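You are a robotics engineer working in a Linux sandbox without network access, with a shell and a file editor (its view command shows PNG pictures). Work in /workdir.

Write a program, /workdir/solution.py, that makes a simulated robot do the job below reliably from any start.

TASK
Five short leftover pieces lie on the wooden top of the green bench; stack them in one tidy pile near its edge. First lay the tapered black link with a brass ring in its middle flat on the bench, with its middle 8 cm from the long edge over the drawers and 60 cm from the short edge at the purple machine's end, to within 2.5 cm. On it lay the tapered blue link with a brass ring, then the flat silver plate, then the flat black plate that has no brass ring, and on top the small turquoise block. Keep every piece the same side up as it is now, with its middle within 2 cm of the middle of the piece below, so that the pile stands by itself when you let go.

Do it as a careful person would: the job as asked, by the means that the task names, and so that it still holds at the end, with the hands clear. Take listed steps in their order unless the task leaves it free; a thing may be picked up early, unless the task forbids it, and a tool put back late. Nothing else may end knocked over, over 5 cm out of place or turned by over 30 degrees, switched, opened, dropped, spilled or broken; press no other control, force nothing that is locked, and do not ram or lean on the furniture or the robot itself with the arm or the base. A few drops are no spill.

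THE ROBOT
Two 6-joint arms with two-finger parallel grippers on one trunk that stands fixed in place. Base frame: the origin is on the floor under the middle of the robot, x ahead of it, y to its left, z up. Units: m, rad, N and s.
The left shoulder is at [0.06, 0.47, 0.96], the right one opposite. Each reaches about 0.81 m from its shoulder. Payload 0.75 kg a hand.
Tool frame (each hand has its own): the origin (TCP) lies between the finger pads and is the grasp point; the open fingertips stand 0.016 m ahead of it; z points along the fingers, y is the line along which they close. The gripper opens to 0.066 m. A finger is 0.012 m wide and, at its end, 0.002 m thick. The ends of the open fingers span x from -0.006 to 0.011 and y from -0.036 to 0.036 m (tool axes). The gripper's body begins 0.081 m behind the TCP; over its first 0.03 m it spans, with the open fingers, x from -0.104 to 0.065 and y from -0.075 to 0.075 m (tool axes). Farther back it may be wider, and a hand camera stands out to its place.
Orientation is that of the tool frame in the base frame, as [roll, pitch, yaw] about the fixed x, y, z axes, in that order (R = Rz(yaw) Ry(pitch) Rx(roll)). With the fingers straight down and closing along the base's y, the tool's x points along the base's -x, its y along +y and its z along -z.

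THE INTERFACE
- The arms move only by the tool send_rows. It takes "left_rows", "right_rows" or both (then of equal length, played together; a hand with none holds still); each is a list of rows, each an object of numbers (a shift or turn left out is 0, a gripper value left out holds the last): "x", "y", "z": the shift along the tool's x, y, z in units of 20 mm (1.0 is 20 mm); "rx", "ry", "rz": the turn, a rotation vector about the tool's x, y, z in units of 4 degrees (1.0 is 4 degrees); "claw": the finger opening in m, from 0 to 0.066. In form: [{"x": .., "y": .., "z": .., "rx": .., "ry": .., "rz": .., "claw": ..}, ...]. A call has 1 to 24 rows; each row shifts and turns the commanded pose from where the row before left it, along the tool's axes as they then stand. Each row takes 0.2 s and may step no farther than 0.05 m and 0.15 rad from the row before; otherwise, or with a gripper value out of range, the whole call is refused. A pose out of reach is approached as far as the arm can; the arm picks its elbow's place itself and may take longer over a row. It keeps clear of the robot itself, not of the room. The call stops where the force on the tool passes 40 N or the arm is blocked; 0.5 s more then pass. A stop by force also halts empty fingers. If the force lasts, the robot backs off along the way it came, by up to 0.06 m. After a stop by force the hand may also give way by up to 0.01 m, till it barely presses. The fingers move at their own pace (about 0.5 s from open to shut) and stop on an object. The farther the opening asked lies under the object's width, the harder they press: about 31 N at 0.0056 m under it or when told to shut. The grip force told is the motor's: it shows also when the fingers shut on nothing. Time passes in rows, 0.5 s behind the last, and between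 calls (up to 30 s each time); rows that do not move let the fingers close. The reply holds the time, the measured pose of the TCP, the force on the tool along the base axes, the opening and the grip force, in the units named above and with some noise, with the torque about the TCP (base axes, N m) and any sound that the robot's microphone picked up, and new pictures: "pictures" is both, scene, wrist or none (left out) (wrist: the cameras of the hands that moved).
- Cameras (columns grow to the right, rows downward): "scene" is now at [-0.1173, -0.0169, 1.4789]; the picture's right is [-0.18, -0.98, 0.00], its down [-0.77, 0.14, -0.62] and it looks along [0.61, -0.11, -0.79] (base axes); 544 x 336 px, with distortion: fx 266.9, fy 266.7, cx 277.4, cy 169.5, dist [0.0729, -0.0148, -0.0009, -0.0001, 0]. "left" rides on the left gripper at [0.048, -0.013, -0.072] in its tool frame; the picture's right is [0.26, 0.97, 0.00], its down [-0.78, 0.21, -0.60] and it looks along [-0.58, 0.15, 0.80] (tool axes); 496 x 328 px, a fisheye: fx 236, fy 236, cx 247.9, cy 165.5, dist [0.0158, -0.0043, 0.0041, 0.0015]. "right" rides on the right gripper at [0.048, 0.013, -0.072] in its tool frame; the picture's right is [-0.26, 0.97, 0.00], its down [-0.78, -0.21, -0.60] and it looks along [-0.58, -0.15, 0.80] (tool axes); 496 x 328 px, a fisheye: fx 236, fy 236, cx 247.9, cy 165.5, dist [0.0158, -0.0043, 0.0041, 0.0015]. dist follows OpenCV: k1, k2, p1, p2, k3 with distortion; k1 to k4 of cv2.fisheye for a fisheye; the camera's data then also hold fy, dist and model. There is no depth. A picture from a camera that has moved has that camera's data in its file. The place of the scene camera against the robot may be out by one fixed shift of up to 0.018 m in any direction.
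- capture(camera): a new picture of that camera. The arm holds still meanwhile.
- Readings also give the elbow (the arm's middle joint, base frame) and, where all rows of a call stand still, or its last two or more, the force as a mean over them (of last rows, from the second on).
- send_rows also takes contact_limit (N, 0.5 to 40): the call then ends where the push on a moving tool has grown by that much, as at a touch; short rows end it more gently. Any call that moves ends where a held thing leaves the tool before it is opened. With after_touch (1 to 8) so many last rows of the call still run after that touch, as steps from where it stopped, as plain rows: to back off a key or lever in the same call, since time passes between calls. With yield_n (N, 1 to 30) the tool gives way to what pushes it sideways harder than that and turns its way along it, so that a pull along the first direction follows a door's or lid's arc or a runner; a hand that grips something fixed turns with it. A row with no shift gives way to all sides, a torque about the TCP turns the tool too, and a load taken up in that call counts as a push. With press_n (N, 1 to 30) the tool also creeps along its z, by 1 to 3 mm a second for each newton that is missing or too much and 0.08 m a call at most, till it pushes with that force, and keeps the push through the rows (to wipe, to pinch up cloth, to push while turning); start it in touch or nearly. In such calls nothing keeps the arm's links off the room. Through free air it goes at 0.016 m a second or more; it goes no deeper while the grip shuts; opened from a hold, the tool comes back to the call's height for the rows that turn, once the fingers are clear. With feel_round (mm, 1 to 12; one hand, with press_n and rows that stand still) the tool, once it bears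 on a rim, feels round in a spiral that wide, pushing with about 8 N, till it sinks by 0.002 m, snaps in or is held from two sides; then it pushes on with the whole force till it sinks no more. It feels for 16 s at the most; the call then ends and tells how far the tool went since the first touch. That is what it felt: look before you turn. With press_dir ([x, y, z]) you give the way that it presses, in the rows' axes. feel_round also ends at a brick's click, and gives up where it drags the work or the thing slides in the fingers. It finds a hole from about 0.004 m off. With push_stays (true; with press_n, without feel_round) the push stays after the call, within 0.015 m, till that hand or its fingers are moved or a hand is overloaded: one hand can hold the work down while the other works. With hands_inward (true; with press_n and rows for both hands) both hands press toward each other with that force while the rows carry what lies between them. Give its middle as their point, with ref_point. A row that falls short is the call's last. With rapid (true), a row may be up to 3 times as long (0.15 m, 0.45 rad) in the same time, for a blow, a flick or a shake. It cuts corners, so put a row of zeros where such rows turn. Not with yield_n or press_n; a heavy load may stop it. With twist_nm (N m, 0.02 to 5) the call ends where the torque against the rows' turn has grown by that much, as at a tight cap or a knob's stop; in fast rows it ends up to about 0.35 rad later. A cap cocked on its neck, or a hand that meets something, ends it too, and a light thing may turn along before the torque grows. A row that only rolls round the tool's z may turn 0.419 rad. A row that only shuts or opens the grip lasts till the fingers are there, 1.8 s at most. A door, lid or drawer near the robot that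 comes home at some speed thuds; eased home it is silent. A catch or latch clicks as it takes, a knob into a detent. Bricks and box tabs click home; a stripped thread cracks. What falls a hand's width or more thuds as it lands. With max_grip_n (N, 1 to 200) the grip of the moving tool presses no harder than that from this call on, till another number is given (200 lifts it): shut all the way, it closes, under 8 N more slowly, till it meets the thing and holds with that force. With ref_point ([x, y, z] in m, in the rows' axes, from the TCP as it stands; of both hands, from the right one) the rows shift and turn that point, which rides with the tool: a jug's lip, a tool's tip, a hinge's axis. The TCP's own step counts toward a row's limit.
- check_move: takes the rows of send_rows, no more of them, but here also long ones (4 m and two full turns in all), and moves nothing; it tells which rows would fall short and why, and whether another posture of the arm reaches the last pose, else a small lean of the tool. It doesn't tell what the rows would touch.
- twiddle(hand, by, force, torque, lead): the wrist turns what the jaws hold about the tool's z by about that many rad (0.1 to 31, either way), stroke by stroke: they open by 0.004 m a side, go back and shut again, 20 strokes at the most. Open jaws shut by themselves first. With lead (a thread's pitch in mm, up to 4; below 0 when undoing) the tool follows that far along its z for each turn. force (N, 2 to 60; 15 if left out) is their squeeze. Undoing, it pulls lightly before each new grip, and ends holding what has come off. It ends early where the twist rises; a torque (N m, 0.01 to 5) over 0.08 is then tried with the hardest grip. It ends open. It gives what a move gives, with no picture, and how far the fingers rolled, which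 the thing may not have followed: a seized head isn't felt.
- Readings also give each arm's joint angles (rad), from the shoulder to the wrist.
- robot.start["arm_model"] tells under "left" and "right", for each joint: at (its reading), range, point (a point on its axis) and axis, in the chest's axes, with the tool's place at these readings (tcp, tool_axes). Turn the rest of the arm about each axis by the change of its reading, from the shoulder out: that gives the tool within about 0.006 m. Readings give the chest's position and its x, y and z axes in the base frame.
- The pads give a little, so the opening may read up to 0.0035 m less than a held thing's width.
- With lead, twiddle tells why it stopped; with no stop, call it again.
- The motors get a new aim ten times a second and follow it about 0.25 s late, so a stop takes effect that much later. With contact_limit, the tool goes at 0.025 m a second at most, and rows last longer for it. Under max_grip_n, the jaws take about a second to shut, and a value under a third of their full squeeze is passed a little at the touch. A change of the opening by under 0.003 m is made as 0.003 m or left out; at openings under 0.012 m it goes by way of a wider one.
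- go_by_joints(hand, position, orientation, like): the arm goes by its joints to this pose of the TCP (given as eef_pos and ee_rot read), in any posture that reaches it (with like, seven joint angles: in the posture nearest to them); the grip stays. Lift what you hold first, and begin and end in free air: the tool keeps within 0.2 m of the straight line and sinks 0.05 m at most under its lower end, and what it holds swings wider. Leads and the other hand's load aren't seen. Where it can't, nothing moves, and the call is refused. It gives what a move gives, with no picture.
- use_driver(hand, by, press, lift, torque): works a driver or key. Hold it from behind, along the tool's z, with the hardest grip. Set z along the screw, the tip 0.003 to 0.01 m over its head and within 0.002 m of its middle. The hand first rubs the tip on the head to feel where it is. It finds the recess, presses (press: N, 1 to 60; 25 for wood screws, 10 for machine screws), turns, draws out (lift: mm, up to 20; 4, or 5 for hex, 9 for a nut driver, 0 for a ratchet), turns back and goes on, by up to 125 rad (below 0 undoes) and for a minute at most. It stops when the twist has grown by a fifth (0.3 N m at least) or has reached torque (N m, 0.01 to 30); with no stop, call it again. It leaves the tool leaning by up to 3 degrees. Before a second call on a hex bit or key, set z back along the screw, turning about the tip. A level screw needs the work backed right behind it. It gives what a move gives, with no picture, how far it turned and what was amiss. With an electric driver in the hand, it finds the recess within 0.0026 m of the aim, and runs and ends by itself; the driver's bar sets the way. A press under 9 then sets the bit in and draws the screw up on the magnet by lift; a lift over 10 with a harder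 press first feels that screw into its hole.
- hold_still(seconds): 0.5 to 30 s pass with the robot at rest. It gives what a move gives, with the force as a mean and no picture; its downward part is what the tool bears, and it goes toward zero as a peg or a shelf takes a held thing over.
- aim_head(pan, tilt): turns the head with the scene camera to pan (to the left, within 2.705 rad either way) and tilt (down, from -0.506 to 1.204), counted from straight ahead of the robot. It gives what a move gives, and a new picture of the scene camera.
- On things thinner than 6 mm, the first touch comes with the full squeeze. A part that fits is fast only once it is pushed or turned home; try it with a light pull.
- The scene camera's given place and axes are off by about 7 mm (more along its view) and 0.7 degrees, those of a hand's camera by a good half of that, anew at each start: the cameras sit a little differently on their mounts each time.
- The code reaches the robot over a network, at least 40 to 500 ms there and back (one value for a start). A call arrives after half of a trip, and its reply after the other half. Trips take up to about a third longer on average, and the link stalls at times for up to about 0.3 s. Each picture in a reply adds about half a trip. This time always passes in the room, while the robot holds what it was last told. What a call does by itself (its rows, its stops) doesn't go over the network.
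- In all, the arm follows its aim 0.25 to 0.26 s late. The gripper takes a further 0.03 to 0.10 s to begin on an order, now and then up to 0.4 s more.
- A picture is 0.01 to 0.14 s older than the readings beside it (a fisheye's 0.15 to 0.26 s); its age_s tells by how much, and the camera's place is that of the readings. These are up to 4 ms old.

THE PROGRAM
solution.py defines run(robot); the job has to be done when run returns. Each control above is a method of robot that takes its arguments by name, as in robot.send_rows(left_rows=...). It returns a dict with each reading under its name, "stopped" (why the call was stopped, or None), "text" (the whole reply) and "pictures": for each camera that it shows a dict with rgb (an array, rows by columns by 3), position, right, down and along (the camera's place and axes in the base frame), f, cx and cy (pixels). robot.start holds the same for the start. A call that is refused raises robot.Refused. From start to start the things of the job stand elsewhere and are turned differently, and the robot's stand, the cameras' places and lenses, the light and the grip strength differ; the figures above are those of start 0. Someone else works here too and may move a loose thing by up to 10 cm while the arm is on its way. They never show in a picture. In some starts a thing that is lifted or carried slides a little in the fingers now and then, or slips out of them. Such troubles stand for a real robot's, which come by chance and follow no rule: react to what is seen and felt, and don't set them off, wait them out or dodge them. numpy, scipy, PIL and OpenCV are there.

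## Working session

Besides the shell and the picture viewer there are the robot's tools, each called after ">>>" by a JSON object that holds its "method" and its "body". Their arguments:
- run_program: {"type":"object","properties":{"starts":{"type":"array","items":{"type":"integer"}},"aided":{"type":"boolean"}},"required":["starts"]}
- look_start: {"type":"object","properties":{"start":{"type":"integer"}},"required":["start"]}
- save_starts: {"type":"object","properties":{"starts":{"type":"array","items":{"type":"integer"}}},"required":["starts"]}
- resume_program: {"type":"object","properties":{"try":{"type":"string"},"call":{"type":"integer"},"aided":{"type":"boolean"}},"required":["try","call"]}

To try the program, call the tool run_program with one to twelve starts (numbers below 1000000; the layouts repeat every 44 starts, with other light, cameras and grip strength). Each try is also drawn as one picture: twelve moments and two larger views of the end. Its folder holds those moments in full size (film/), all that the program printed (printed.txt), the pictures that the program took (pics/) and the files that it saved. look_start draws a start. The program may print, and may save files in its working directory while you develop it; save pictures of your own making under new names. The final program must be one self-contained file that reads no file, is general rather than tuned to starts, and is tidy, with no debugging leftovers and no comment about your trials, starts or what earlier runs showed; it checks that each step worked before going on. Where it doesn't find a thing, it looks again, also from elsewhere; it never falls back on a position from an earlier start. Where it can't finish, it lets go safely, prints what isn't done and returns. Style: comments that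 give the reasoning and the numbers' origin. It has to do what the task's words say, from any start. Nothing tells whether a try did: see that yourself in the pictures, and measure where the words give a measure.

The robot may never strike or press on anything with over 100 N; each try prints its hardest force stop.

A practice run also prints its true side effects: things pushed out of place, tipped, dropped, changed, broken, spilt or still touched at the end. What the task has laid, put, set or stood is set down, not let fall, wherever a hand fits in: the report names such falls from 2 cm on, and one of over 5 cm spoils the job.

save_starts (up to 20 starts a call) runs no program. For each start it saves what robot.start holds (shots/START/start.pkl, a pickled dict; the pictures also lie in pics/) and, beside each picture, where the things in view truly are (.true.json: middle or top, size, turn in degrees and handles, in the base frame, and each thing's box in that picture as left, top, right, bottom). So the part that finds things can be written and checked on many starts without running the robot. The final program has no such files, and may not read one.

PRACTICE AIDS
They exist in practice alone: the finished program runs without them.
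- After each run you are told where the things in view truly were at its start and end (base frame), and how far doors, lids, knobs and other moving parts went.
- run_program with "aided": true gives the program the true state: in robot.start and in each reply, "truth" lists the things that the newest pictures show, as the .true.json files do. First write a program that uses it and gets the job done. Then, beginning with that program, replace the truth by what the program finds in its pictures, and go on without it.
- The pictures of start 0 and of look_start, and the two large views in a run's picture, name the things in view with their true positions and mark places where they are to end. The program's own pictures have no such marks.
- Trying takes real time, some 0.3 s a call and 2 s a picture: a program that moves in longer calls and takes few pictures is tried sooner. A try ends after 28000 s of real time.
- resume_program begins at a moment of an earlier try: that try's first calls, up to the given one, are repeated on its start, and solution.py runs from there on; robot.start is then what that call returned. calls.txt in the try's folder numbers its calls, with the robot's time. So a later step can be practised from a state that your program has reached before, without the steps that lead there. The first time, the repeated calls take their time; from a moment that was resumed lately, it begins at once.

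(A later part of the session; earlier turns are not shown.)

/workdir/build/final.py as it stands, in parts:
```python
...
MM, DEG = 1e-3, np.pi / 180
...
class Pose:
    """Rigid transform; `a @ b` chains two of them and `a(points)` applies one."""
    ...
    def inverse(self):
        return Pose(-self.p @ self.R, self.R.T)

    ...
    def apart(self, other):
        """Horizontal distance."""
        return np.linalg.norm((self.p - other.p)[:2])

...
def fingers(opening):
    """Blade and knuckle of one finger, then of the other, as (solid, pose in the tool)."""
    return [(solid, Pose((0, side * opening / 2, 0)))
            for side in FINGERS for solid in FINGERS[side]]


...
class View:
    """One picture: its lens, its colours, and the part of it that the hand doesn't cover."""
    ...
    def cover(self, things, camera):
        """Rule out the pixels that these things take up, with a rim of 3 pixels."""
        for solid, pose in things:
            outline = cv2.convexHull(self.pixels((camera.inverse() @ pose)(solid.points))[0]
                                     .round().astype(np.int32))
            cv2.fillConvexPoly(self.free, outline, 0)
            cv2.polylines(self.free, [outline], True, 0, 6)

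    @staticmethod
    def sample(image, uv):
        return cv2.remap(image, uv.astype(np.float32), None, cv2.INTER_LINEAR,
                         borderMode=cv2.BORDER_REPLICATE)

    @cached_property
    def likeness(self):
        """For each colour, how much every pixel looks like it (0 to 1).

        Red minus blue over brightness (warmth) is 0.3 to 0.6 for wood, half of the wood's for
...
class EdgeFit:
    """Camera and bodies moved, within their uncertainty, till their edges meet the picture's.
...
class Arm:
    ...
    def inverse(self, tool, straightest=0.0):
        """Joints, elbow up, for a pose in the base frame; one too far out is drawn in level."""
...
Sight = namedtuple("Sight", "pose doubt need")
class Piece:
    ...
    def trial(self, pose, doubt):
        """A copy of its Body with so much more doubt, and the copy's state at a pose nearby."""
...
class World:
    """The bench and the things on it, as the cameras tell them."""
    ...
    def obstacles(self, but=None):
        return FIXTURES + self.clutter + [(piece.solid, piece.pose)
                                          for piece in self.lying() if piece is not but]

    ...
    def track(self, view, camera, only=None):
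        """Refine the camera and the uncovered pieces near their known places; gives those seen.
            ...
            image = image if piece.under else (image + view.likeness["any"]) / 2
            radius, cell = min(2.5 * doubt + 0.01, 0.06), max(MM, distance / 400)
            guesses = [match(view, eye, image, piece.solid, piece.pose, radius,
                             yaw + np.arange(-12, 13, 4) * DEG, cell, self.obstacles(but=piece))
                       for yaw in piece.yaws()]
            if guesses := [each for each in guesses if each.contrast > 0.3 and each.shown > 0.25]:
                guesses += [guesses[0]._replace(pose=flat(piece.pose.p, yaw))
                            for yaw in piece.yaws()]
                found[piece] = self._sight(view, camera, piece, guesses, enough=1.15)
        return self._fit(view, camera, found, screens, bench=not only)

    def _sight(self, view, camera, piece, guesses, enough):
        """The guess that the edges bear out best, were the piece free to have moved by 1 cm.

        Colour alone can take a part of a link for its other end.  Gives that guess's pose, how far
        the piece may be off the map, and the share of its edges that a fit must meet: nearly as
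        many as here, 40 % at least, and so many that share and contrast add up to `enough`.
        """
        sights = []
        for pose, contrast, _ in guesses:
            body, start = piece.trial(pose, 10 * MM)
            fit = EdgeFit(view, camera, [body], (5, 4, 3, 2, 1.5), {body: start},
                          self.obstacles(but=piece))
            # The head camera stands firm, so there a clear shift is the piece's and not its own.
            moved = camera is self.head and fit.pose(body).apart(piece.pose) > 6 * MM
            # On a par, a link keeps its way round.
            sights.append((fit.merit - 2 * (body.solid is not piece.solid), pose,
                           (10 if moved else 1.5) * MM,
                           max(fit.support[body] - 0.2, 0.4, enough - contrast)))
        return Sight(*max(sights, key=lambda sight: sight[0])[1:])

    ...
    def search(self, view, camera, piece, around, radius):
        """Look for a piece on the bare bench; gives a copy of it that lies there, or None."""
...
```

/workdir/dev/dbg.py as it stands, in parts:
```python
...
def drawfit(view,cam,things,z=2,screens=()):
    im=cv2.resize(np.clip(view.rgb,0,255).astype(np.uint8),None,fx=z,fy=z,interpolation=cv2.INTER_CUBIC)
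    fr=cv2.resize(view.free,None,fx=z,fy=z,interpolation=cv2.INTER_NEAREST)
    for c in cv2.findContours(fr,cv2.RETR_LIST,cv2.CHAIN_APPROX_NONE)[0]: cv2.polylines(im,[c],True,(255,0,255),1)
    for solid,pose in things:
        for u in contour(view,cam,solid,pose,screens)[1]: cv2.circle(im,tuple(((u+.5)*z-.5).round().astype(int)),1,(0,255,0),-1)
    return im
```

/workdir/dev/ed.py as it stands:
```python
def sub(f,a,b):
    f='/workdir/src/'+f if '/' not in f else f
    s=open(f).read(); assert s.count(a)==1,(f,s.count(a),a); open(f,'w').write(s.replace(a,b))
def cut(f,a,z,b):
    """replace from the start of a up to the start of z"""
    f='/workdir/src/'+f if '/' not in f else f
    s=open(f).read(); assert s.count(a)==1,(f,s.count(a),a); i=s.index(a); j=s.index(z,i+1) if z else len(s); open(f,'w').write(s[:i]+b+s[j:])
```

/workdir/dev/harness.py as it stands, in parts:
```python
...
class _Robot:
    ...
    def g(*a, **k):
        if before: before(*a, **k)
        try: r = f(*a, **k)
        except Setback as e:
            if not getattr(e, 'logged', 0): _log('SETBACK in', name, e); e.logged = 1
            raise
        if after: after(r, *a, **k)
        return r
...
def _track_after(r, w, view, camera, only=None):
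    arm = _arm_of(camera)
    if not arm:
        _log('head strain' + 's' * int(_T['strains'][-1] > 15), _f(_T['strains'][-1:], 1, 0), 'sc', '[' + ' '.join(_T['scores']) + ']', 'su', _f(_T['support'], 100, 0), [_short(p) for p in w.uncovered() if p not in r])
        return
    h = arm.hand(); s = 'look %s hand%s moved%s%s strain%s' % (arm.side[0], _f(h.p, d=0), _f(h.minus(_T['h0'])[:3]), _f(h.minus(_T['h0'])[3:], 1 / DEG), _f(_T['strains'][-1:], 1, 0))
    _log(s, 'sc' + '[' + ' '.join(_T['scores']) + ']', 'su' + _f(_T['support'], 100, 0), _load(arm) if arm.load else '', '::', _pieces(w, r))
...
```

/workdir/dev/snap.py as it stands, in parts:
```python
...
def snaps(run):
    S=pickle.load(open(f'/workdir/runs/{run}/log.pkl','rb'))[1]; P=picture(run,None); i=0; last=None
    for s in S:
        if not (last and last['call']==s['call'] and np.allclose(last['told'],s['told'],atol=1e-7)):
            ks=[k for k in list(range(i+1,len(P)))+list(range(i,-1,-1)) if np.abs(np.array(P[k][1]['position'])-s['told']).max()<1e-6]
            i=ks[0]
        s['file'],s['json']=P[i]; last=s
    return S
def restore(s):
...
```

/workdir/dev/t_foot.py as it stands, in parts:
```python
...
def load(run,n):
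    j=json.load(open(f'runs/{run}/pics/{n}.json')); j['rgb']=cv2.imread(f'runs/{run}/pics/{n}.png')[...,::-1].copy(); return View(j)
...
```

View /workdir/pics/a.png

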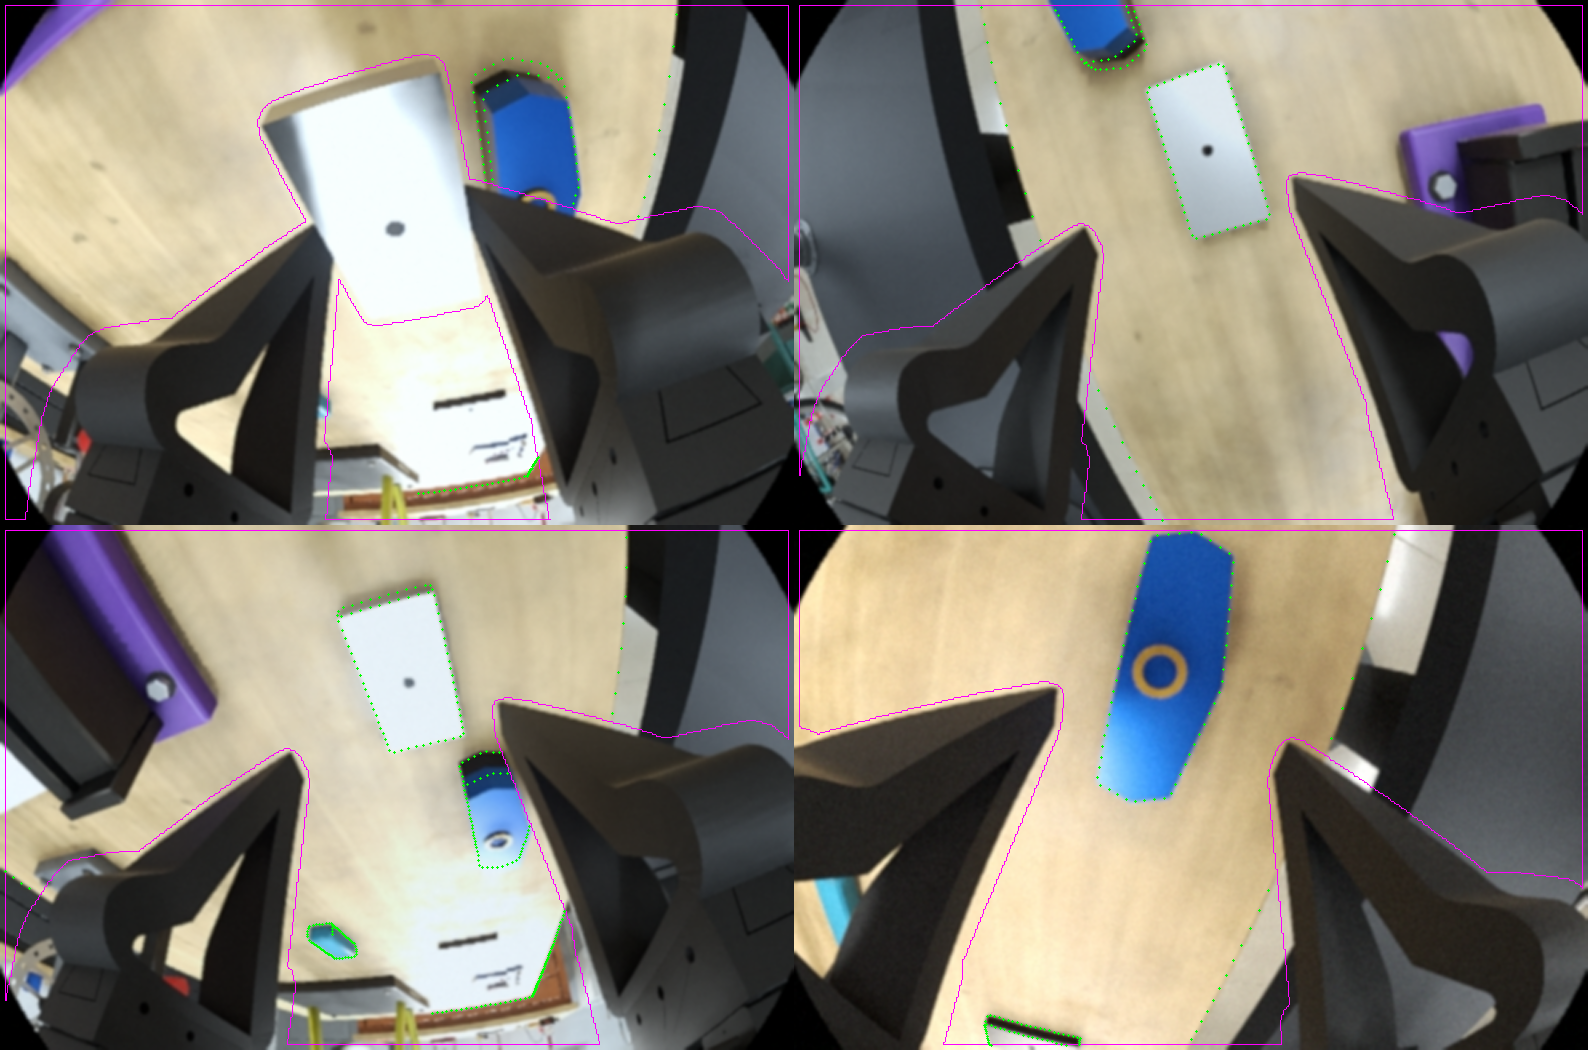

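```bash
cd /workdir && export PYTHONPATH=$PYTHONPATH:dev && cat > dev/t_alias.py <<'EOF'
# for each hand view and piece: best free fit from present guesses against one with lengthwise shifts
from snap import *
import final
cv2.setNumThreads(1)
O=[]; CUR={}
old=World._sight
def fits(self,view,camera,piece,poses):
    out=[]
    for pose in poses:
        body,start=piece.trial(pose,10*MM)
        fit=EdgeFit(view,camera,[body],(5,4,3,2,1.5),{body:start},self.obstacles(but=piece))
        rel=camera.pose@fit.pose(camera).inverse()@fit.pose(body)
        out.append((fit.merit-2*(body.solid is not piece.solid),fit.support[body],rel.p,body.solid is not piece.solid))
    return out
def sight(self,view,camera,piece,guesses,enough):
    A=fits(self,view,camera,piece,[g.pose for g in guesses])
    i=max(range(len(A)),key=lambda i:A[i][0])
    B=fits(self,view,camera,piece,[guesses[i].pose@Pose((x*MM,0,0)) for x in (-12,-6,6,12)])
    j=max(range(len(B)),key=lambda i:B[i][0])
    O.append(dict(CUR,name=piece.name,under=bool(piece.under),shown=guesses[0].shown,contrast=guesses[0].contrast,a=A[i],b=B[j],j=j,B=B))
    return old(self,view,camera,piece,guesses,enough)
World._sight=sight
for run in sys.argv[2:]:
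    done=set()
    for s in snaps(run):
        if s['call'] in done or 'fallen' in s or not s['arm']: continue
        done.add(s['call']); w,v,cam,arm=restore(s); CUR.update(run=run,call=s['call'],load=bool(arm.load)); w.track(v,cam)
pickle.dump(O,open(sys.argv[1],'wb'))
EOF
R=$(ls runs | grep "^01[678]"); A=$(echo "$R" | awk 'NR%2'); B=$(echo "$R" | awk 'NR%2==0')
(time python dev/t_alias.py /tmp/al1.pkl $A) 2>&1 | tail -4 & python dev/t_alias.py /tmp/al2.pkl $B; wait
```

```text
real	9m2.192s
user	7m40.643s
sys	0m1.745s
```

```bash
cd /workdir && cat > dev/t_alias2.py <<'EOF'
import pickle,sys,numpy as np
O=sum([pickle.load(open(f,'rb')) for f in sys.argv[1:]],[])
print(len(O))
bad=[o for o in O if o['b'][0]>o['a'][0]+0.5 and np.linalg.norm((o['b'][2]-o['a'][2])[:2])>.003]
print(len(bad),'under',sum(o['under'] for o in bad),'of',sum(o['under'] for o in O))
for o in bad:
    if o['a'][1]>.4 and o['b'][1]>.6: print(o['run'][:3]+o['run'][9:].rjust(4),o['call'],o['name'][:9].ljust(9),'^' if o['under'] else ' ','L' if o['load'] else ' ','sh%.0f c%.0f'%(o['shown']*100,o['contrast']*100),'m%.1f su%.0f -> m%.1f su%.0f'%(o['a'][0],o['a'][1]*100,o['b'][0],o['b'][1]*100),'d%.0f'%(1e3*np.linalg.norm((o['b'][2]-o['a'][2])[:2])),[int(b[0]>o['b'][0]-1) for b in o['B']])
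su=np.array([max(o['a'],o['b'],key=lambda x:x[0])[1] for o in O]); print(np.histogram(su,[0,.4,.5,.6,.7,.75,.8,.9,1.01]))
EOF
python dev/t_alias2.py /tmp/al1.pkl /tmp/al2.pkl
```

```text
1746
93 under 19 of 384
016 100 24 black pla     sh83 c54 m27.8 su86 -> m41.4 su100 d29 [0, 0, 1, 0]
016 100 24 turquoise     sh100 c95 m30.7 su89 -> m38.0 su92 d5 [0, 0, 1, 0]
016 100 135 turquoise     sh26 c53 m13.6 su78 -> m17.0 su91 d4 [1, 0, 0, 0]
016 102 23 blue link     sh100 c82 m30.1 su82 -> m45.4 su100 d4 [0, 0, 1, 0]
016 102 243 black pla ^   sh85 c41 m16.9 su63 -> m29.1 su100 d7 [0, 1, 0, 0]
016 106 29 turquoise     sh29 c89 m10.3 su100 -> m11.1 su88 d7 [1, 1, 1, 0]
016 106 173 turquoise     sh48 c93 m14.7 su61 -> m20.0 su90 d4 [0, 1, 0, 0]
016  88 21 silver pl     sh75 c86 m23.0 su61 -> m38.1 su96 d24 [1, 0, 0, 0]
016  88 21 turquoise     sh32 c82 m5.6 su79 -> m9.1 su100 d5 [0, 1, 0, 0]
016  88 49 black lin     sh100 c42 m32.3 su76 -> m51.7 su95 d3 [0, 0, 1, 1]
016  91 23 blue link     sh93 c47 m20.1 su72 -> m30.0 su86 d28 [0, 0, 0, 1]
016  91 23 turquoise     sh59 c88 m21.7 su85 -> m22.9 su94 d5 [0, 0, 1, 0]
016  91 25 turquoise     sh29 c76 m8.8 su50 -> m12.9 su81 d3 [0, 0, 1, 0]
016  91 37 turquoise   L sh29 c92 m14.4 su80 -> m16.3 su90 d5 [1, 1, 0, 0]
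016  91 46 turquoise     sh82 c92 m16.5 su91 -> m18.0 su92 d3 [0, 1, 0, 0]
016  91 107 turquoise   L sh35 c90 m15.4 su88 -> m15.9 su71 d5 [0, 1, 0, 0]
016  97 24 black pla     sh53 c63 m8.6 su65 -> m13.3 su73 d8 [0, 0, 1, 1]
016  97 168 turquoise   L sh77 c88 m21.9 su92 -> m22.7 su78 d16 [1, 1, 1, 0]
016  97 226 black pla ^   sh74 c57 m14.7 su65 -> m21.4 su88 d11 [1, 1, 0, 0]
016  97 239 black pla ^ L sh97 c90 m48.6 su75 -> m66.4 su100 d5 [0, 1, 0, 0]
017 102 86 turquoise   L sh44 c83 m17.0 su68 -> m19.3 su68 d5 [0, 0, 1, 0]
017 102 95 turquoise     sh60 c90 m20.3 su75 -> m23.6 su76 d5 [0, 0, 1, 0]
017 102 108 turquoise     sh72 c91 m23.8 su77 -> m25.1 su82 d8 [0, 0, 1, 0]
017 102 110 turquoise     sh44 c84 m15.7 su62 -> m18.7 su68 d3 [0, 0, 1, 0]
017 102 268 black pla ^   sh85 c42 m18.3 su68 -> m29.8 su98 d7 [0, 1, 0, 0]
017 134 30 turquoise     sh99 c97 m35.0 su78 -> m37.7 su92 d4 [0, 0, 1, 0]
017 134 189 turquoise   L sh78 c93 m24.1 su74 -> m27.5 su81 d3 [0, 0, 1, 0]
017 137 189 turquoise     sh60 c91 m8.7 su69 -> m10.0 su74 d8 [1, 1, 0, 0]
017 139 21 turquoise     sh80 c89 m20.0 su76 -> m29.2 su90 d16 [0, 0, 1, 0]
017 139 161 silver pl ^ L sh100 c81 m43.7 su85 -> m52.1 su84 d12 [0, 0, 1, 1]
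017 139 161 turquoise   L sh81 c94 m27.8 su68 -> m33.2 su82 d8 [1, 1, 0, 0]
017 139 192 black pla ^   sh27 c81 m13.5 su87 -> m16.5 su85 d6 [0, 1, 0, 0]
017 147 22 blue link     sh31 c83 m7.1 su69 -> m14.3 su100 d29 [0, 0, 0, 1]
017 147 34 blue link   L sh44 c88 m15.5 su67 -> m26.7 su98 d3 [0, 0, 1, 1]
017 147 42 blue link     sh85 c80 m36.0 su78 -> m41.8 su99 d4 [0, 0, 1, 1]
017 147 54 black pla     sh76 c96 m14.2 su54 -> m16.8 su69 d9 [0, 0, 0, 1]
017 147 72 black lin     sh100 c37 m28.1 su75 -> m38.6 su100 d3 [1, 1, 0, 0]
017  89 166 turquoise   L sh74 c82 m11.7 su70 -> m13.2 su69 d3 [0, 0, 1, 0]
018 104 100 blue link ^   sh28 c86 m16.2 su65 -> m18.8 su90 d6 [0, 0, 1, 0]
018 104 124 blue link ^   sh95 c75 m18.5 su71 -> m30.0 su91 d17 [0, 0, 0, 1]
018 104 126 blue link ^   sh93 c43 m13.7 su47 -> m30.1 su70 d17 [0, 0, 1, 1]
018 104 137 blue link ^ L sh57 c85 m25.8 su74 -> m45.2 su98 d10 [0, 0, 1, 0]
018 104 218 black pla ^ L sh100 c93 m33.9 su53 -> m43.7 su72 d5 [0, 1, 0, 0]
018 176 22 silver pl     sh67 c77 m21.0 su69 -> m24.2 su89 d12 [1, 0, 0, 0]
018 176 194 turquoise   L sh40 c92 m14.3 su68 -> m16.7 su79 d7 [0, 0, 1, 1]
018 179 221 turquoise     sh71 c80 m20.5 su91 -> m22.1 su97 d4 [0, 0, 1, 0]
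018 179 236 black pla ^   sh39 c72 m34.6 su81 -> m36.8 su94 d7 [0, 0, 0, 1]
018 188 73 turquoise     sh40 c93 m18.0 su85 -> m19.9 su88 d4 [0, 0, 1, 0]
016 101 24 turquoise     sh35 c94 m9.9 su47 -> m14.0 su67 d5 [1, 1, 0, 0]
016 101 147 turquoise     sh93 c85 m16.1 su80 -> m22.7 su78 d4 [0, 0, 0, 1]
016 101 200 black pla ^   sh99 c34 m29.6 su69 -> m34.9 su85 d7 [0, 1, 0, 0]
016 107 52 blue link     sh96 c84 m28.6 su68 -> m53.3 su100 d5 [0, 0, 1, 0]
016  89 170 turquoise   L sh84 c74 m13.4 su62 -> m14.1 su69 d3 [0, 1, 1, 0]
016  89 203 turquoise     sh92 c72 m26.3 su79 -> m30.9 su84 d4 [1, 1, 1, 0]
016  96 22 blue link     sh64 c79 m34.8 su80 -> m43.9 su96 d5 [0, 0, 1, 1]
016  96 34 blue link   L sh56 c80 m30.1 su82 -> m35.0 su86 d4 [0, 0, 1, 0]
016  96 43 blue link     sh71 c74 m35.8 su84 -> m46.7 su98 d4 [0, 0, 1, 0]
016  99 33 turquoise   L sh57 c76 m11.5 su63 -> m12.0 su73 d3 [0, 1, 1, 1]
016  99 142 turquoise   L sh95 c84 m20.8 su75 -> m22.6 su82 d5 [0, 1, 0, 0]
016  99 167 turquoise     sh100 c85 m31.0 su88 -> m33.6 su80 d8 [0, 0, 1, 0]
017 104 74 black lin   L sh67 c75 m21.3 su70 -> m33.6 su81 d16 [0, 0, 0, 1]
017 104 115 blue link ^   sh100 c72 m19.1 su68 -> m23.2 su71 d4 [1, 0, 0, 0]
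017 104 115 silver pl     sh100 c41 m38.4 su84 -> m39.6 su77 d3 [0, 0, 0, 1]
017 104 117 silver pl     sh100 c56 m44.4 su85 -> m47.1 su82 d5 [0, 1, 0, 0]
017 104 150 turquoise     sh45 c85 m9.5 su58 -> m12.5 su93 d4 [1, 1, 0, 0]
017 136 71 silver pl     sh28 c55 m6.2 su58 -> m7.0 su64 d4 [0, 1, 0, 0]
017 136 71 turquoise     sh44 c87 m15.3 su68 -> m19.9 su97 d5 [1, 0, 1, 0]
017 136 172 turquoise     sh67 c89 m24.5 su73 -> m27.8 su95 d7 [1, 0, 1, 0]
017 136 222 black pla ^   sh100 c58 m47.3 su65 -> m63.6 su89 d14 [1, 0, 0, 0]
017 138 87 black pla     sh68 c90 m23.1 su64 -> m28.9 su81 d4 [1, 1, 0, 0]
017 138 100 black pla   L sh31 c93 m15.2 su68 -> m20.4 su92 d5 [1, 1, 0, 0]
017 149 23 turquoise     sh43 c61 m8.6 su65 -> m12.8 su90 d13 [0, 0, 1, 1]
017 149 90 black pla     sh30 c73 m26.4 su92 -> m27.7 su88 d8 [0, 0, 1, 0]
017 149 115 blue link ^   sh100 c90 m33.7 su96 -> m44.1 su90 d3 [0, 0, 1, 1]
017  97 210 black pla ^   sh100 c38 m35.0 su79 -> m46.1 su97 d7 [0, 0, 1, 1]
018 137 79 turquoise   L sh59 c93 m22.4 su82 -> m23.4 su88 d5 [1, 0, 1, 0]
018 137 124 silver pl     sh100 c81 m31.4 su93 -> m47.0 su100 d5 [0, 0, 1, 0]
018 177 114 silver pl     sh100 c74 m39.1 su99 -> m41.7 su61 d5 [0, 1, 0, 0]
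018 177 185 turquoise   L sh92 c79 m19.7 su76 -> m23.8 su88 d4 [0, 1, 0, 0]
018 183 21 blue link     sh98 c85 m20.2 su84 -> m32.0 su100 d9 [0, 0, 1, 1]
018 183 143 turquoise   L sh68 c91 m18.2 su55 -> m22.4 su80 d7 [1, 0, 1, 0]
018 187 22 black pla     sh43 c81 m12.8 su80 -> m15.7 su96 d8 [0, 0, 1, 1]
018 187 22 turquoise     sh100 c90 m12.1 su69 -> m22.5 su72 d20 [0, 0, 1, 0]
018 187 63 black pla     sh52 c96 m24.7 su78 -> m29.9 su100 d4 [1, 0, 1, 0]
018 190 23 blue link     sh100 c67 m31.0 su80 -> m42.9 su100 d3 [0, 0, 1, 1]
018 190 323 silver pl ^ L sh71 c91 m42.0 su74 -> m56.1 su98 d6 [0, 1, 0, 0]
018 190 348 black pla ^   sh64 c56 m13.6 su57 -> m16.5 su65 d7 [0, 0, 1, 1]
018 195 22 turquoise     sh29 c93 m11.2 su80 -> m13.7 su100 d5 [0, 0, 1, 0]
(array([   7,    5,   13,   37,   31,   63,  294, 1296]), array([0.  , 0.4 , 0.5 , 0.6 , 0.7 , 0.75, 0.8 , 0.9 , 1.01]))
```

```bash
cd /workdir && export PYTHONPATH=$PYTHONPATH:dev && sed -n 90,99p runs/018_start183/log.txt | cut -c1-200; cat > /tmp/t3.py <<'EOF'
from snap import *
S=snaps('018_start183'); ims=[]
for s in S:
    if s['arm'] and s['arm']['load'] and 135<s['call']<171:
        w,v,cam,arm=restore(s); j=dict(s['json']); j['rgb']=cv2.imread(s['file'][:-4]+'png')[...,::-1].copy(); v=View(j); v.cover(fingers(arm.opening),arm.mount)
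        print(s['call'],arm.load.pose.p*1e3,arm.load.pose.R[:,0]*100)
        ims.append(drawfit(v,arm.mount,[(arm.load.solid,arm.load.pose)],1.6,[]))
ims=ims[:4]
while len(ims)%2: ims.append(ims[0]*0)
cv2.imwrite('pics/a.png',np.vstack([np.hstack(ims[i:i+2]) for i in range(0,len(ims),2)])[...,::-1])
EOF
python /tmp/t3.py
```

```text
136 look l hand[217 921 19] moved[-0.7 1.3 -1.0][0.2 -0.1 -0.3] strain[2] sc[93/100] su[58 45]  :: blap[226 920 0] 6 err[4.7 -0.8 0.0] 6.3
137   settle n1 first [-0 1 -0] miss [-0.1 1.4 -0.4] lag [7 3 2 2]
138   grip 0 -> 39.4 hand [218.5 920.5 17.9]
139 PUT skew 0
140   load su [31] state [-6.2 -0.3 3.0] [0.5 4.4 0.7] open 39.4  LOAD[231.4 923.1 26.3] tilt[-4.8 0.5] err[9.9 -1.9 -0.7] 4.9 TILT1
140 look l hand[219 921 44] moved[1.1 -0.4 1.0][0.5 -0.4 -0.1] strain[8] sc[] su[95]  LOAD[232.7 922.9 27.4] tilt[-4.4 1.0] err[11.1 -2.1 0.4] 4.8 TILT1 :: 
141   settle n1 first [-1 1 -2] miss [-1.1 1.1 -1.8] lag [-2 2 2 3]
142   carried to [136 634 42] -90
143   load su [98] state [-6.2 -0.1 2.9] [0.3 4.3 0.6] open 39.4  LOAD[136.2 634.2 66.3] tilt[-0.2 0.2] err[-0.8 -12.8 4.3] -0.1 TILT8
143 look l hand[140 651 86] moved[4.2 2.1 4.4][-0.2 -2.0 0.1] strain[3] sc[70/83 90/69] su[47 65 50]  LOAD[141.0 636.3 70.8] tilt[-0.0 2.2] err[3.9 -10.7 8.8] 0.0 TILT8 :: silp[83 604 32] 89^ err[0.8 
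140 [-1.9 -0.3 21.8] [-77.4  -1.9  63.2]
143 [-1.9 -0.1 21.8] [-77.5  -1.5  63.2]
167 [-1.  -0.2 21.3] [-69.6  -1.2  71.8]
170 [-0.9 -0.  21.4] [-69.4  -0.7  72. ]
```

View /workdir/pics/a.png

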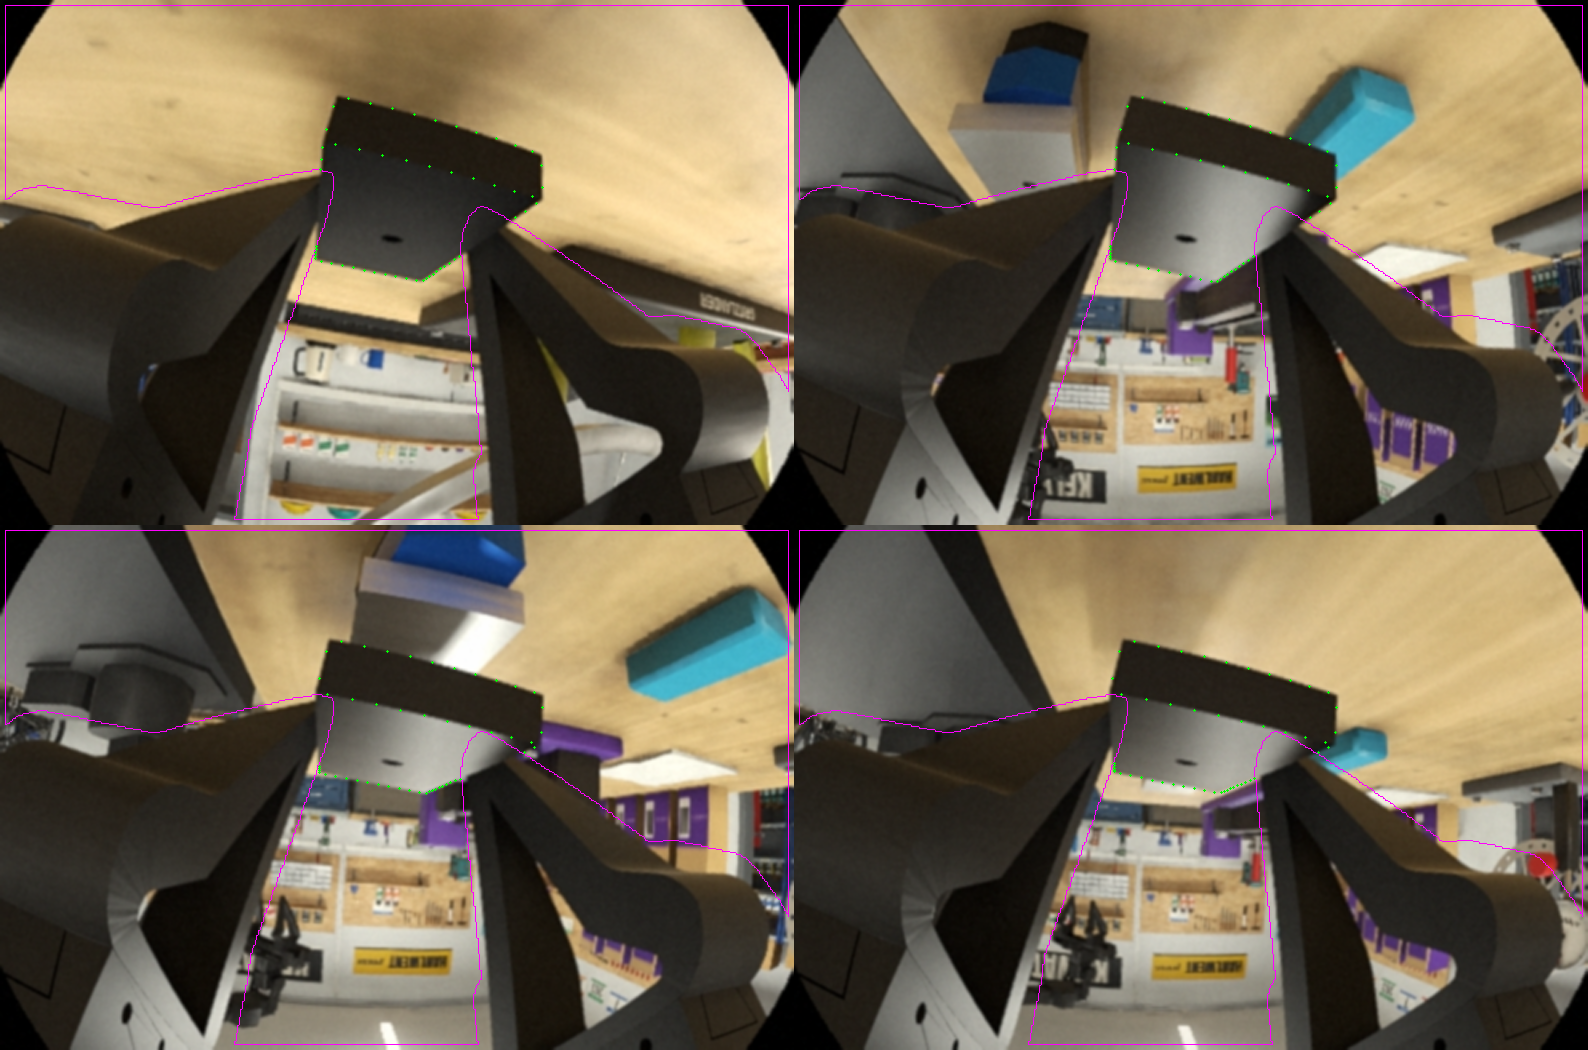

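```bash
cd /workdir && export PYTHONPATH=$PYTHONPATH:dev && python - <<'EOF'
import re,glob,numpy as np
v=[]
for f in glob.glob('runs/01[678]*/log.txt'):
    for l in open(f):
        if 'head strain' in l:
            x=re.search(r'su \[(.*?)\]',l).group(1).split()[:-1]; v+=list(map(int,x))
print(np.histogram(v,[0,40,50,55,60,70,80,90,101]))
from ed import sub,cut
w='src/50_world.py'
sub(w,"""                found[piece] = self._sight(view, camera, piece, guesses, enough=1.15)
""","""                # A hand's camera is easily led astray, and needs no piece but the one it is after.
                least = 0.55 if only or camera is self.head else 0.7
                found[piece] = self._sight(view, camera, piece, guesses, least)
""")
cut(w,"    def _sight(self","    @staticmethod\n    def _fit",'''    def _sight(self, view, camera, piece, guesses, least):
        """The guess that the edges bear out best, were the piece free to have moved by 1 cm.

        Gives that guess's pose, how far the piece may be off the map, and the share of its edges
        that a fit must meet: nearly as many as here, `least` at least, and more if it is faint.
        """
        def weigh(pose, contrast):
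            body, start = piece.trial(pose, 10 * MM)
            fit = EdgeFit(view, camera, [body], (5, 4, 3, 2, 1.5), {body: start},
                          self.obstacles(but=piece))
            # The head camera stands firm, so there a clear shift is the piece's and not its own.
            moved = camera is self.head and fit.pose(body).apart(piece.pose) > 6 * MM
            need = max(fit.support[body] - 0.2, least, 1.15 - contrast)
            # On a par, a link keeps its way round.
            return (fit.merit - 2 * (body.solid is not piece.solid), contrast,
                    Sight(pose, (10 if moved else 1.5) * MM, need))

        trials = [weigh(guess.pose, guess.contrast) for guess in guesses]
        _, contrast, best = max(trials, key=lambda trial: trial[0])
        # Seen end on, its foot or the piece under it can pass for its top, shifted lengthwise.
        trials += [weigh(best.pose @ Pose((x * MM, 0, 0)), contrast) for x in (-12, -6, 6, 12)]
        return max(trials, key=lambda trial: trial[0])[2]

''')
EOF
./build.sh dev; awk 'length>100' build/final.py; cat dev/t_want2.py
R=$(ls runs | grep "^01[678]"); A=$(echo "$R" | awk 'NR%2'); B=$(echo "$R" | awk 'NR%2==0')
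(time python dev/t_want.py /tmp/w1.pkl $A) 2>&1 | tail -4 & python dev/t_want.py /tmp/w2.pkl $B; wait; python dev/t_want2.py /tmp/w1.pkl /tmp/w2.pkl
```

```text
(array([  0,   0,   2,   1,   2,  39,  42, 730]), array([  0,  40,  50,  55,  60,  70,  80,  90, 101]))
import pickle,sys,numpy as np
np.set_printoptions(precision=1,suppress=True,linewidth=200)
O=[o for f in sys.argv[1:] for o in pickle.load(open(f,'rb'))]
for pile in (0,1):
    Q=[o for o in O if o['pile']==pile]; there=[o for o in Q if o['pre'] is not None and np.linalg.norm(o['pre'])<10]
    print('pile' if pile else 'pick',len(Q),'there',len(there),'how',np.bincount([o['how'] for o in there]),'su pct',np.percentile([o['su'] for o in there if o['how']],[0,1,3,10,25,50])*100)
    for o in Q:
        t=o in there if 0 else any(o is x for x in there); big=o['rel'] is not None and np.linalg.norm(o['rel'][:2])>4
        if (t and o['how']!=1) or (not t and o['how']) or (o['how'] and (o['su']<.72 or big)): print('  ',o['run'],o['call'],o['name'],'how',o['how'],'su %.0f'%(o['su']*100),'pre',o['pre'],'e',o['e'],'rel',o['rel'])

real	5m35.181s
user	5m2.249s
sys	0m1.286s
pick 625 there 611 how [  5 599   7] su pct [ 71.4  78.   81.9  85.7  95.3 100. ]
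   016_start97 38 black link how 1 su 78 pre [-20.5   3.5  24.2] e [-11.8   1.2  16.9] rel None
   017_start147 54 blue link how 2 su 100 pre [-0.2 -1.9 -0. ] e [ 0.  -1.3 -0. ] rel None
   017_start147 56 blue link how 2 su 100 pre [ 0.8 -0.9 -0. ] e [ 0.1 -1.2  0. ] rel None
   017_start147 59 blue link how 2 su 100 pre [ 0.8 -2.  -0. ] e [-0.2 -1.9  0. ] rel None
   017_start147 216 turquoise block how 2 su 80 pre [-0.5 -0.9 -0. ] e [-0.4 -0.7 -0. ] rel None
   018_start193 55 blue link how 0 su 0 pre [-0.6 -0.1 -0. ] e [-0.6 -0.1 -0. ] rel None
   016_start99 167 turquoise block how 2 su 88 pre [-1.4  0.9 -0. ] e [-1.1  1.4 -0. ] rel None
   017_start104 100 silver plate how 2 su 100 pre [-1.7 -0.3  0. ] e [-1.7 -0.4  0. ] rel None
   017_start104 102 silver plate how 2 su 100 pre [0.6 2.8 0. ] e [-0.1  2.9  0. ] rel None
   017_start104 115 silver plate how 1 su 86 pre [-5.3  4.1 15.7] e [-1.8  4.4 13.6] rel None
   017_start104 117 silver plate how 1 su 89 pre [-10.1   5.4  18.5] e [-10.4   3.8  16.9] rel None
   017_start104 120 silver plate how 1 su 91 pre [-10.3   3.9  16.9] e [-9.9  3.  16.9] rel None
   017_start149 75 blue link how 0 su 0 pre [-0.9 -0.3 -0. ] e [-0.9 -0.3 -0. ] rel None
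   017_start149 218 turquoise block how 0 su 0 pre [-0.9 -0.7 -0. ] e [-0.9 -0.7 -0. ] rel None
   018_start183 133 black plate how 0 su 0 pre [-1.6 -0.4 -0. ] e [-1.6 -0.4 -0. ] rel None
   018_start183 136 black plate how 0 su 0 pre [2.6 0.8 0. ] e [2.6 0.8 0. ] rel None
   018_start187 226 turquoise block how 1 su 71 pre [-1.  -1.9  0. ] e [-1.  -2.2  0. ] rel None
pile 153 there 152 how [  2 147   3] su pct [68.  72.9 76.5 81.2 89.  96.8]
   017_start139 161 silver plate how 1 su 72 pre [-1.8 -1.6 -0.1] e [ 0.9  0.7 -0.2] rel [-1.6 -5.9 -2.7]
   018_start104 137 blue link how 0 su 0 pre [-1.6 -7.7 -0.1] e [-1.6 -7.7 -0.1] rel [-0.9 14.  -0.8]
   018_start188 163 silver plate how 2 su 68 pre [-3.2 -0.3  0.1] e [-3.1 -0.4  0.1] rel [-0.1 -5.1 -0.4]
   016_start89 211 black plate how 1 su 77 pre [-1.8 -0.7 -0.2] e [-1.7 -0.1 -0.2] rel [-1.5 -5.2 -2.1]
   017_start104 74 black link how 1 su 81 pre [-2.1  0.1  0. ] e [-1.7  0.8  0. ] rel [-3.5  6.4  2.5]
   017_start104 205 black plate how 2 su 79 pre [-1.7  6.3 -0.1] e [-1.2  7.7 -0.1] rel [-4.5 -4.8 -6.2]
   017_start142 108 blue link how 2 su 97 pre [-2.9 -0.3  0. ] e [-3.  -0.5  0. ] rel [ 0.8 -1.   0.1]
   018_start183 143 silver plate how 0 su 0 pre [-1.5 -1.3 -0. ] e [-1.5 -1.3 -0. ] rel [  0.5 -11.7   3.9]
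   018_start195 200 black plate how 1 su 96 pre [-1.7 -1.2 -0.1] e [-0.6 -1.7 -0.2] rel [-0.2 -4.6 -0.3]
```

```bash
cd /workdir && export PYTHONPATH=$PYTHONPATH:dev && grep -n "^ 5[3-9] \|^ 6[0-4] " runs/018_start193/log.txt | cut -c1-260; grep "^13[0-3] " runs/018_start183/log.txt | cut -c1-260;  python dev/snap.py 018_start193:55 017_start149:75 017_start149:218 018_start183:133
```

```text
34: 55 look r hand[153 773 100] moved[-0.9 2.4 1.2][0.2 0.0 -0.4] strain[0] sc[86/10 90/10 19/100 18/100 76/100] su[96 55]  :: blap[39 901 -0] -0 err[-0.7 -1.2 -0.0] -0.4
35: 55 RETRY blue link
36: 55 look r hand[154 770 99] moved[0.0 0.0 0.0][0.0 0.0 0.0] strain[0] sc[19/100 18/100] su[]  :: 
37: 55 FALLEN blue link  sc 18/100 7/1 4/1 10/0 4/1 2/2 5/1 5/1 tilt [-0.0 0.0] blul[150 842 -0] 90 err[-0.6 -0.1 -0.0] 0.1
38: 55 SETBACK in pick the blue link isn't where it was
39: 56   grip 56 -> 56.0 hand [153.5 769.7 97.7]
40: 63 head strain [0] sc [90/100 87/100 75/100 73/100 79/100 79/100 77/100] su [95 98 100 100 100 82] []
41: 63 FOUND blue link [150.2 841.7 -0.0] [150.0 841.7 -0.0]
42: 63 SURVEY blal[80 601 0] 89 err[-0.3 -0.5 0.0] -0.0 | blul[150 842 -0] 90 err[-1.0 -0.3 -0.0] -0.1 | silp[174 527 -0] 90 err[-0.3 -0.1 -0.0] 0.2 | blap[39 901 -0] -0 err[-0.9 -0.9 -0.0] -0.1 | turb[288 607 -0] 89 err[-2.2 -0.4 -0.0] -0.7  clutter 1
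43: 63 PICK blue link left lean 40 skew 0 aside 0 q [-0.64 0.54 1.56 -0.83 0.77 -1.68]
44: 64   grip 56 -> 56.0 hand [-11.1 1456.5 225.7]
131 look l hand[157 928 104] moved[-0.8 7.1 7.1][-1.3 4.4 2.3] strain[9] sc[93/100] su[70 72]  :: blap[219 921 -0] 4 err[-1.6 -0.4 -0.0] 3.8
132   settle n1 first [-1 1 -1] miss [-0.8 0.7 -0.6] lag [7 4 -0 2]
133 look l hand[190 919 37] moved[-3.5 -0.3 -5.7][-0.6 -0.3 -0.3] strain[8] sc[89/100] su[58 25]  :: blap[224 922 0] 5 err[2.6 0.8 0.0] 5.0
018_start193:55 ['black plate'] [-0.9  2.1  1.1  0.2 -0.  -0.4]
017_start149:75 ['black plate'] [ 0.3 -0.1  1.2  0.1  0.2 -0.2]
017_start149:218 [] [ 0.7 -0.4 -0.   0.2 -0.4 -0.2]
018_start183:133 [] [ 1.3 -2.9  1.2  0.4 -0.4  0.7]
```

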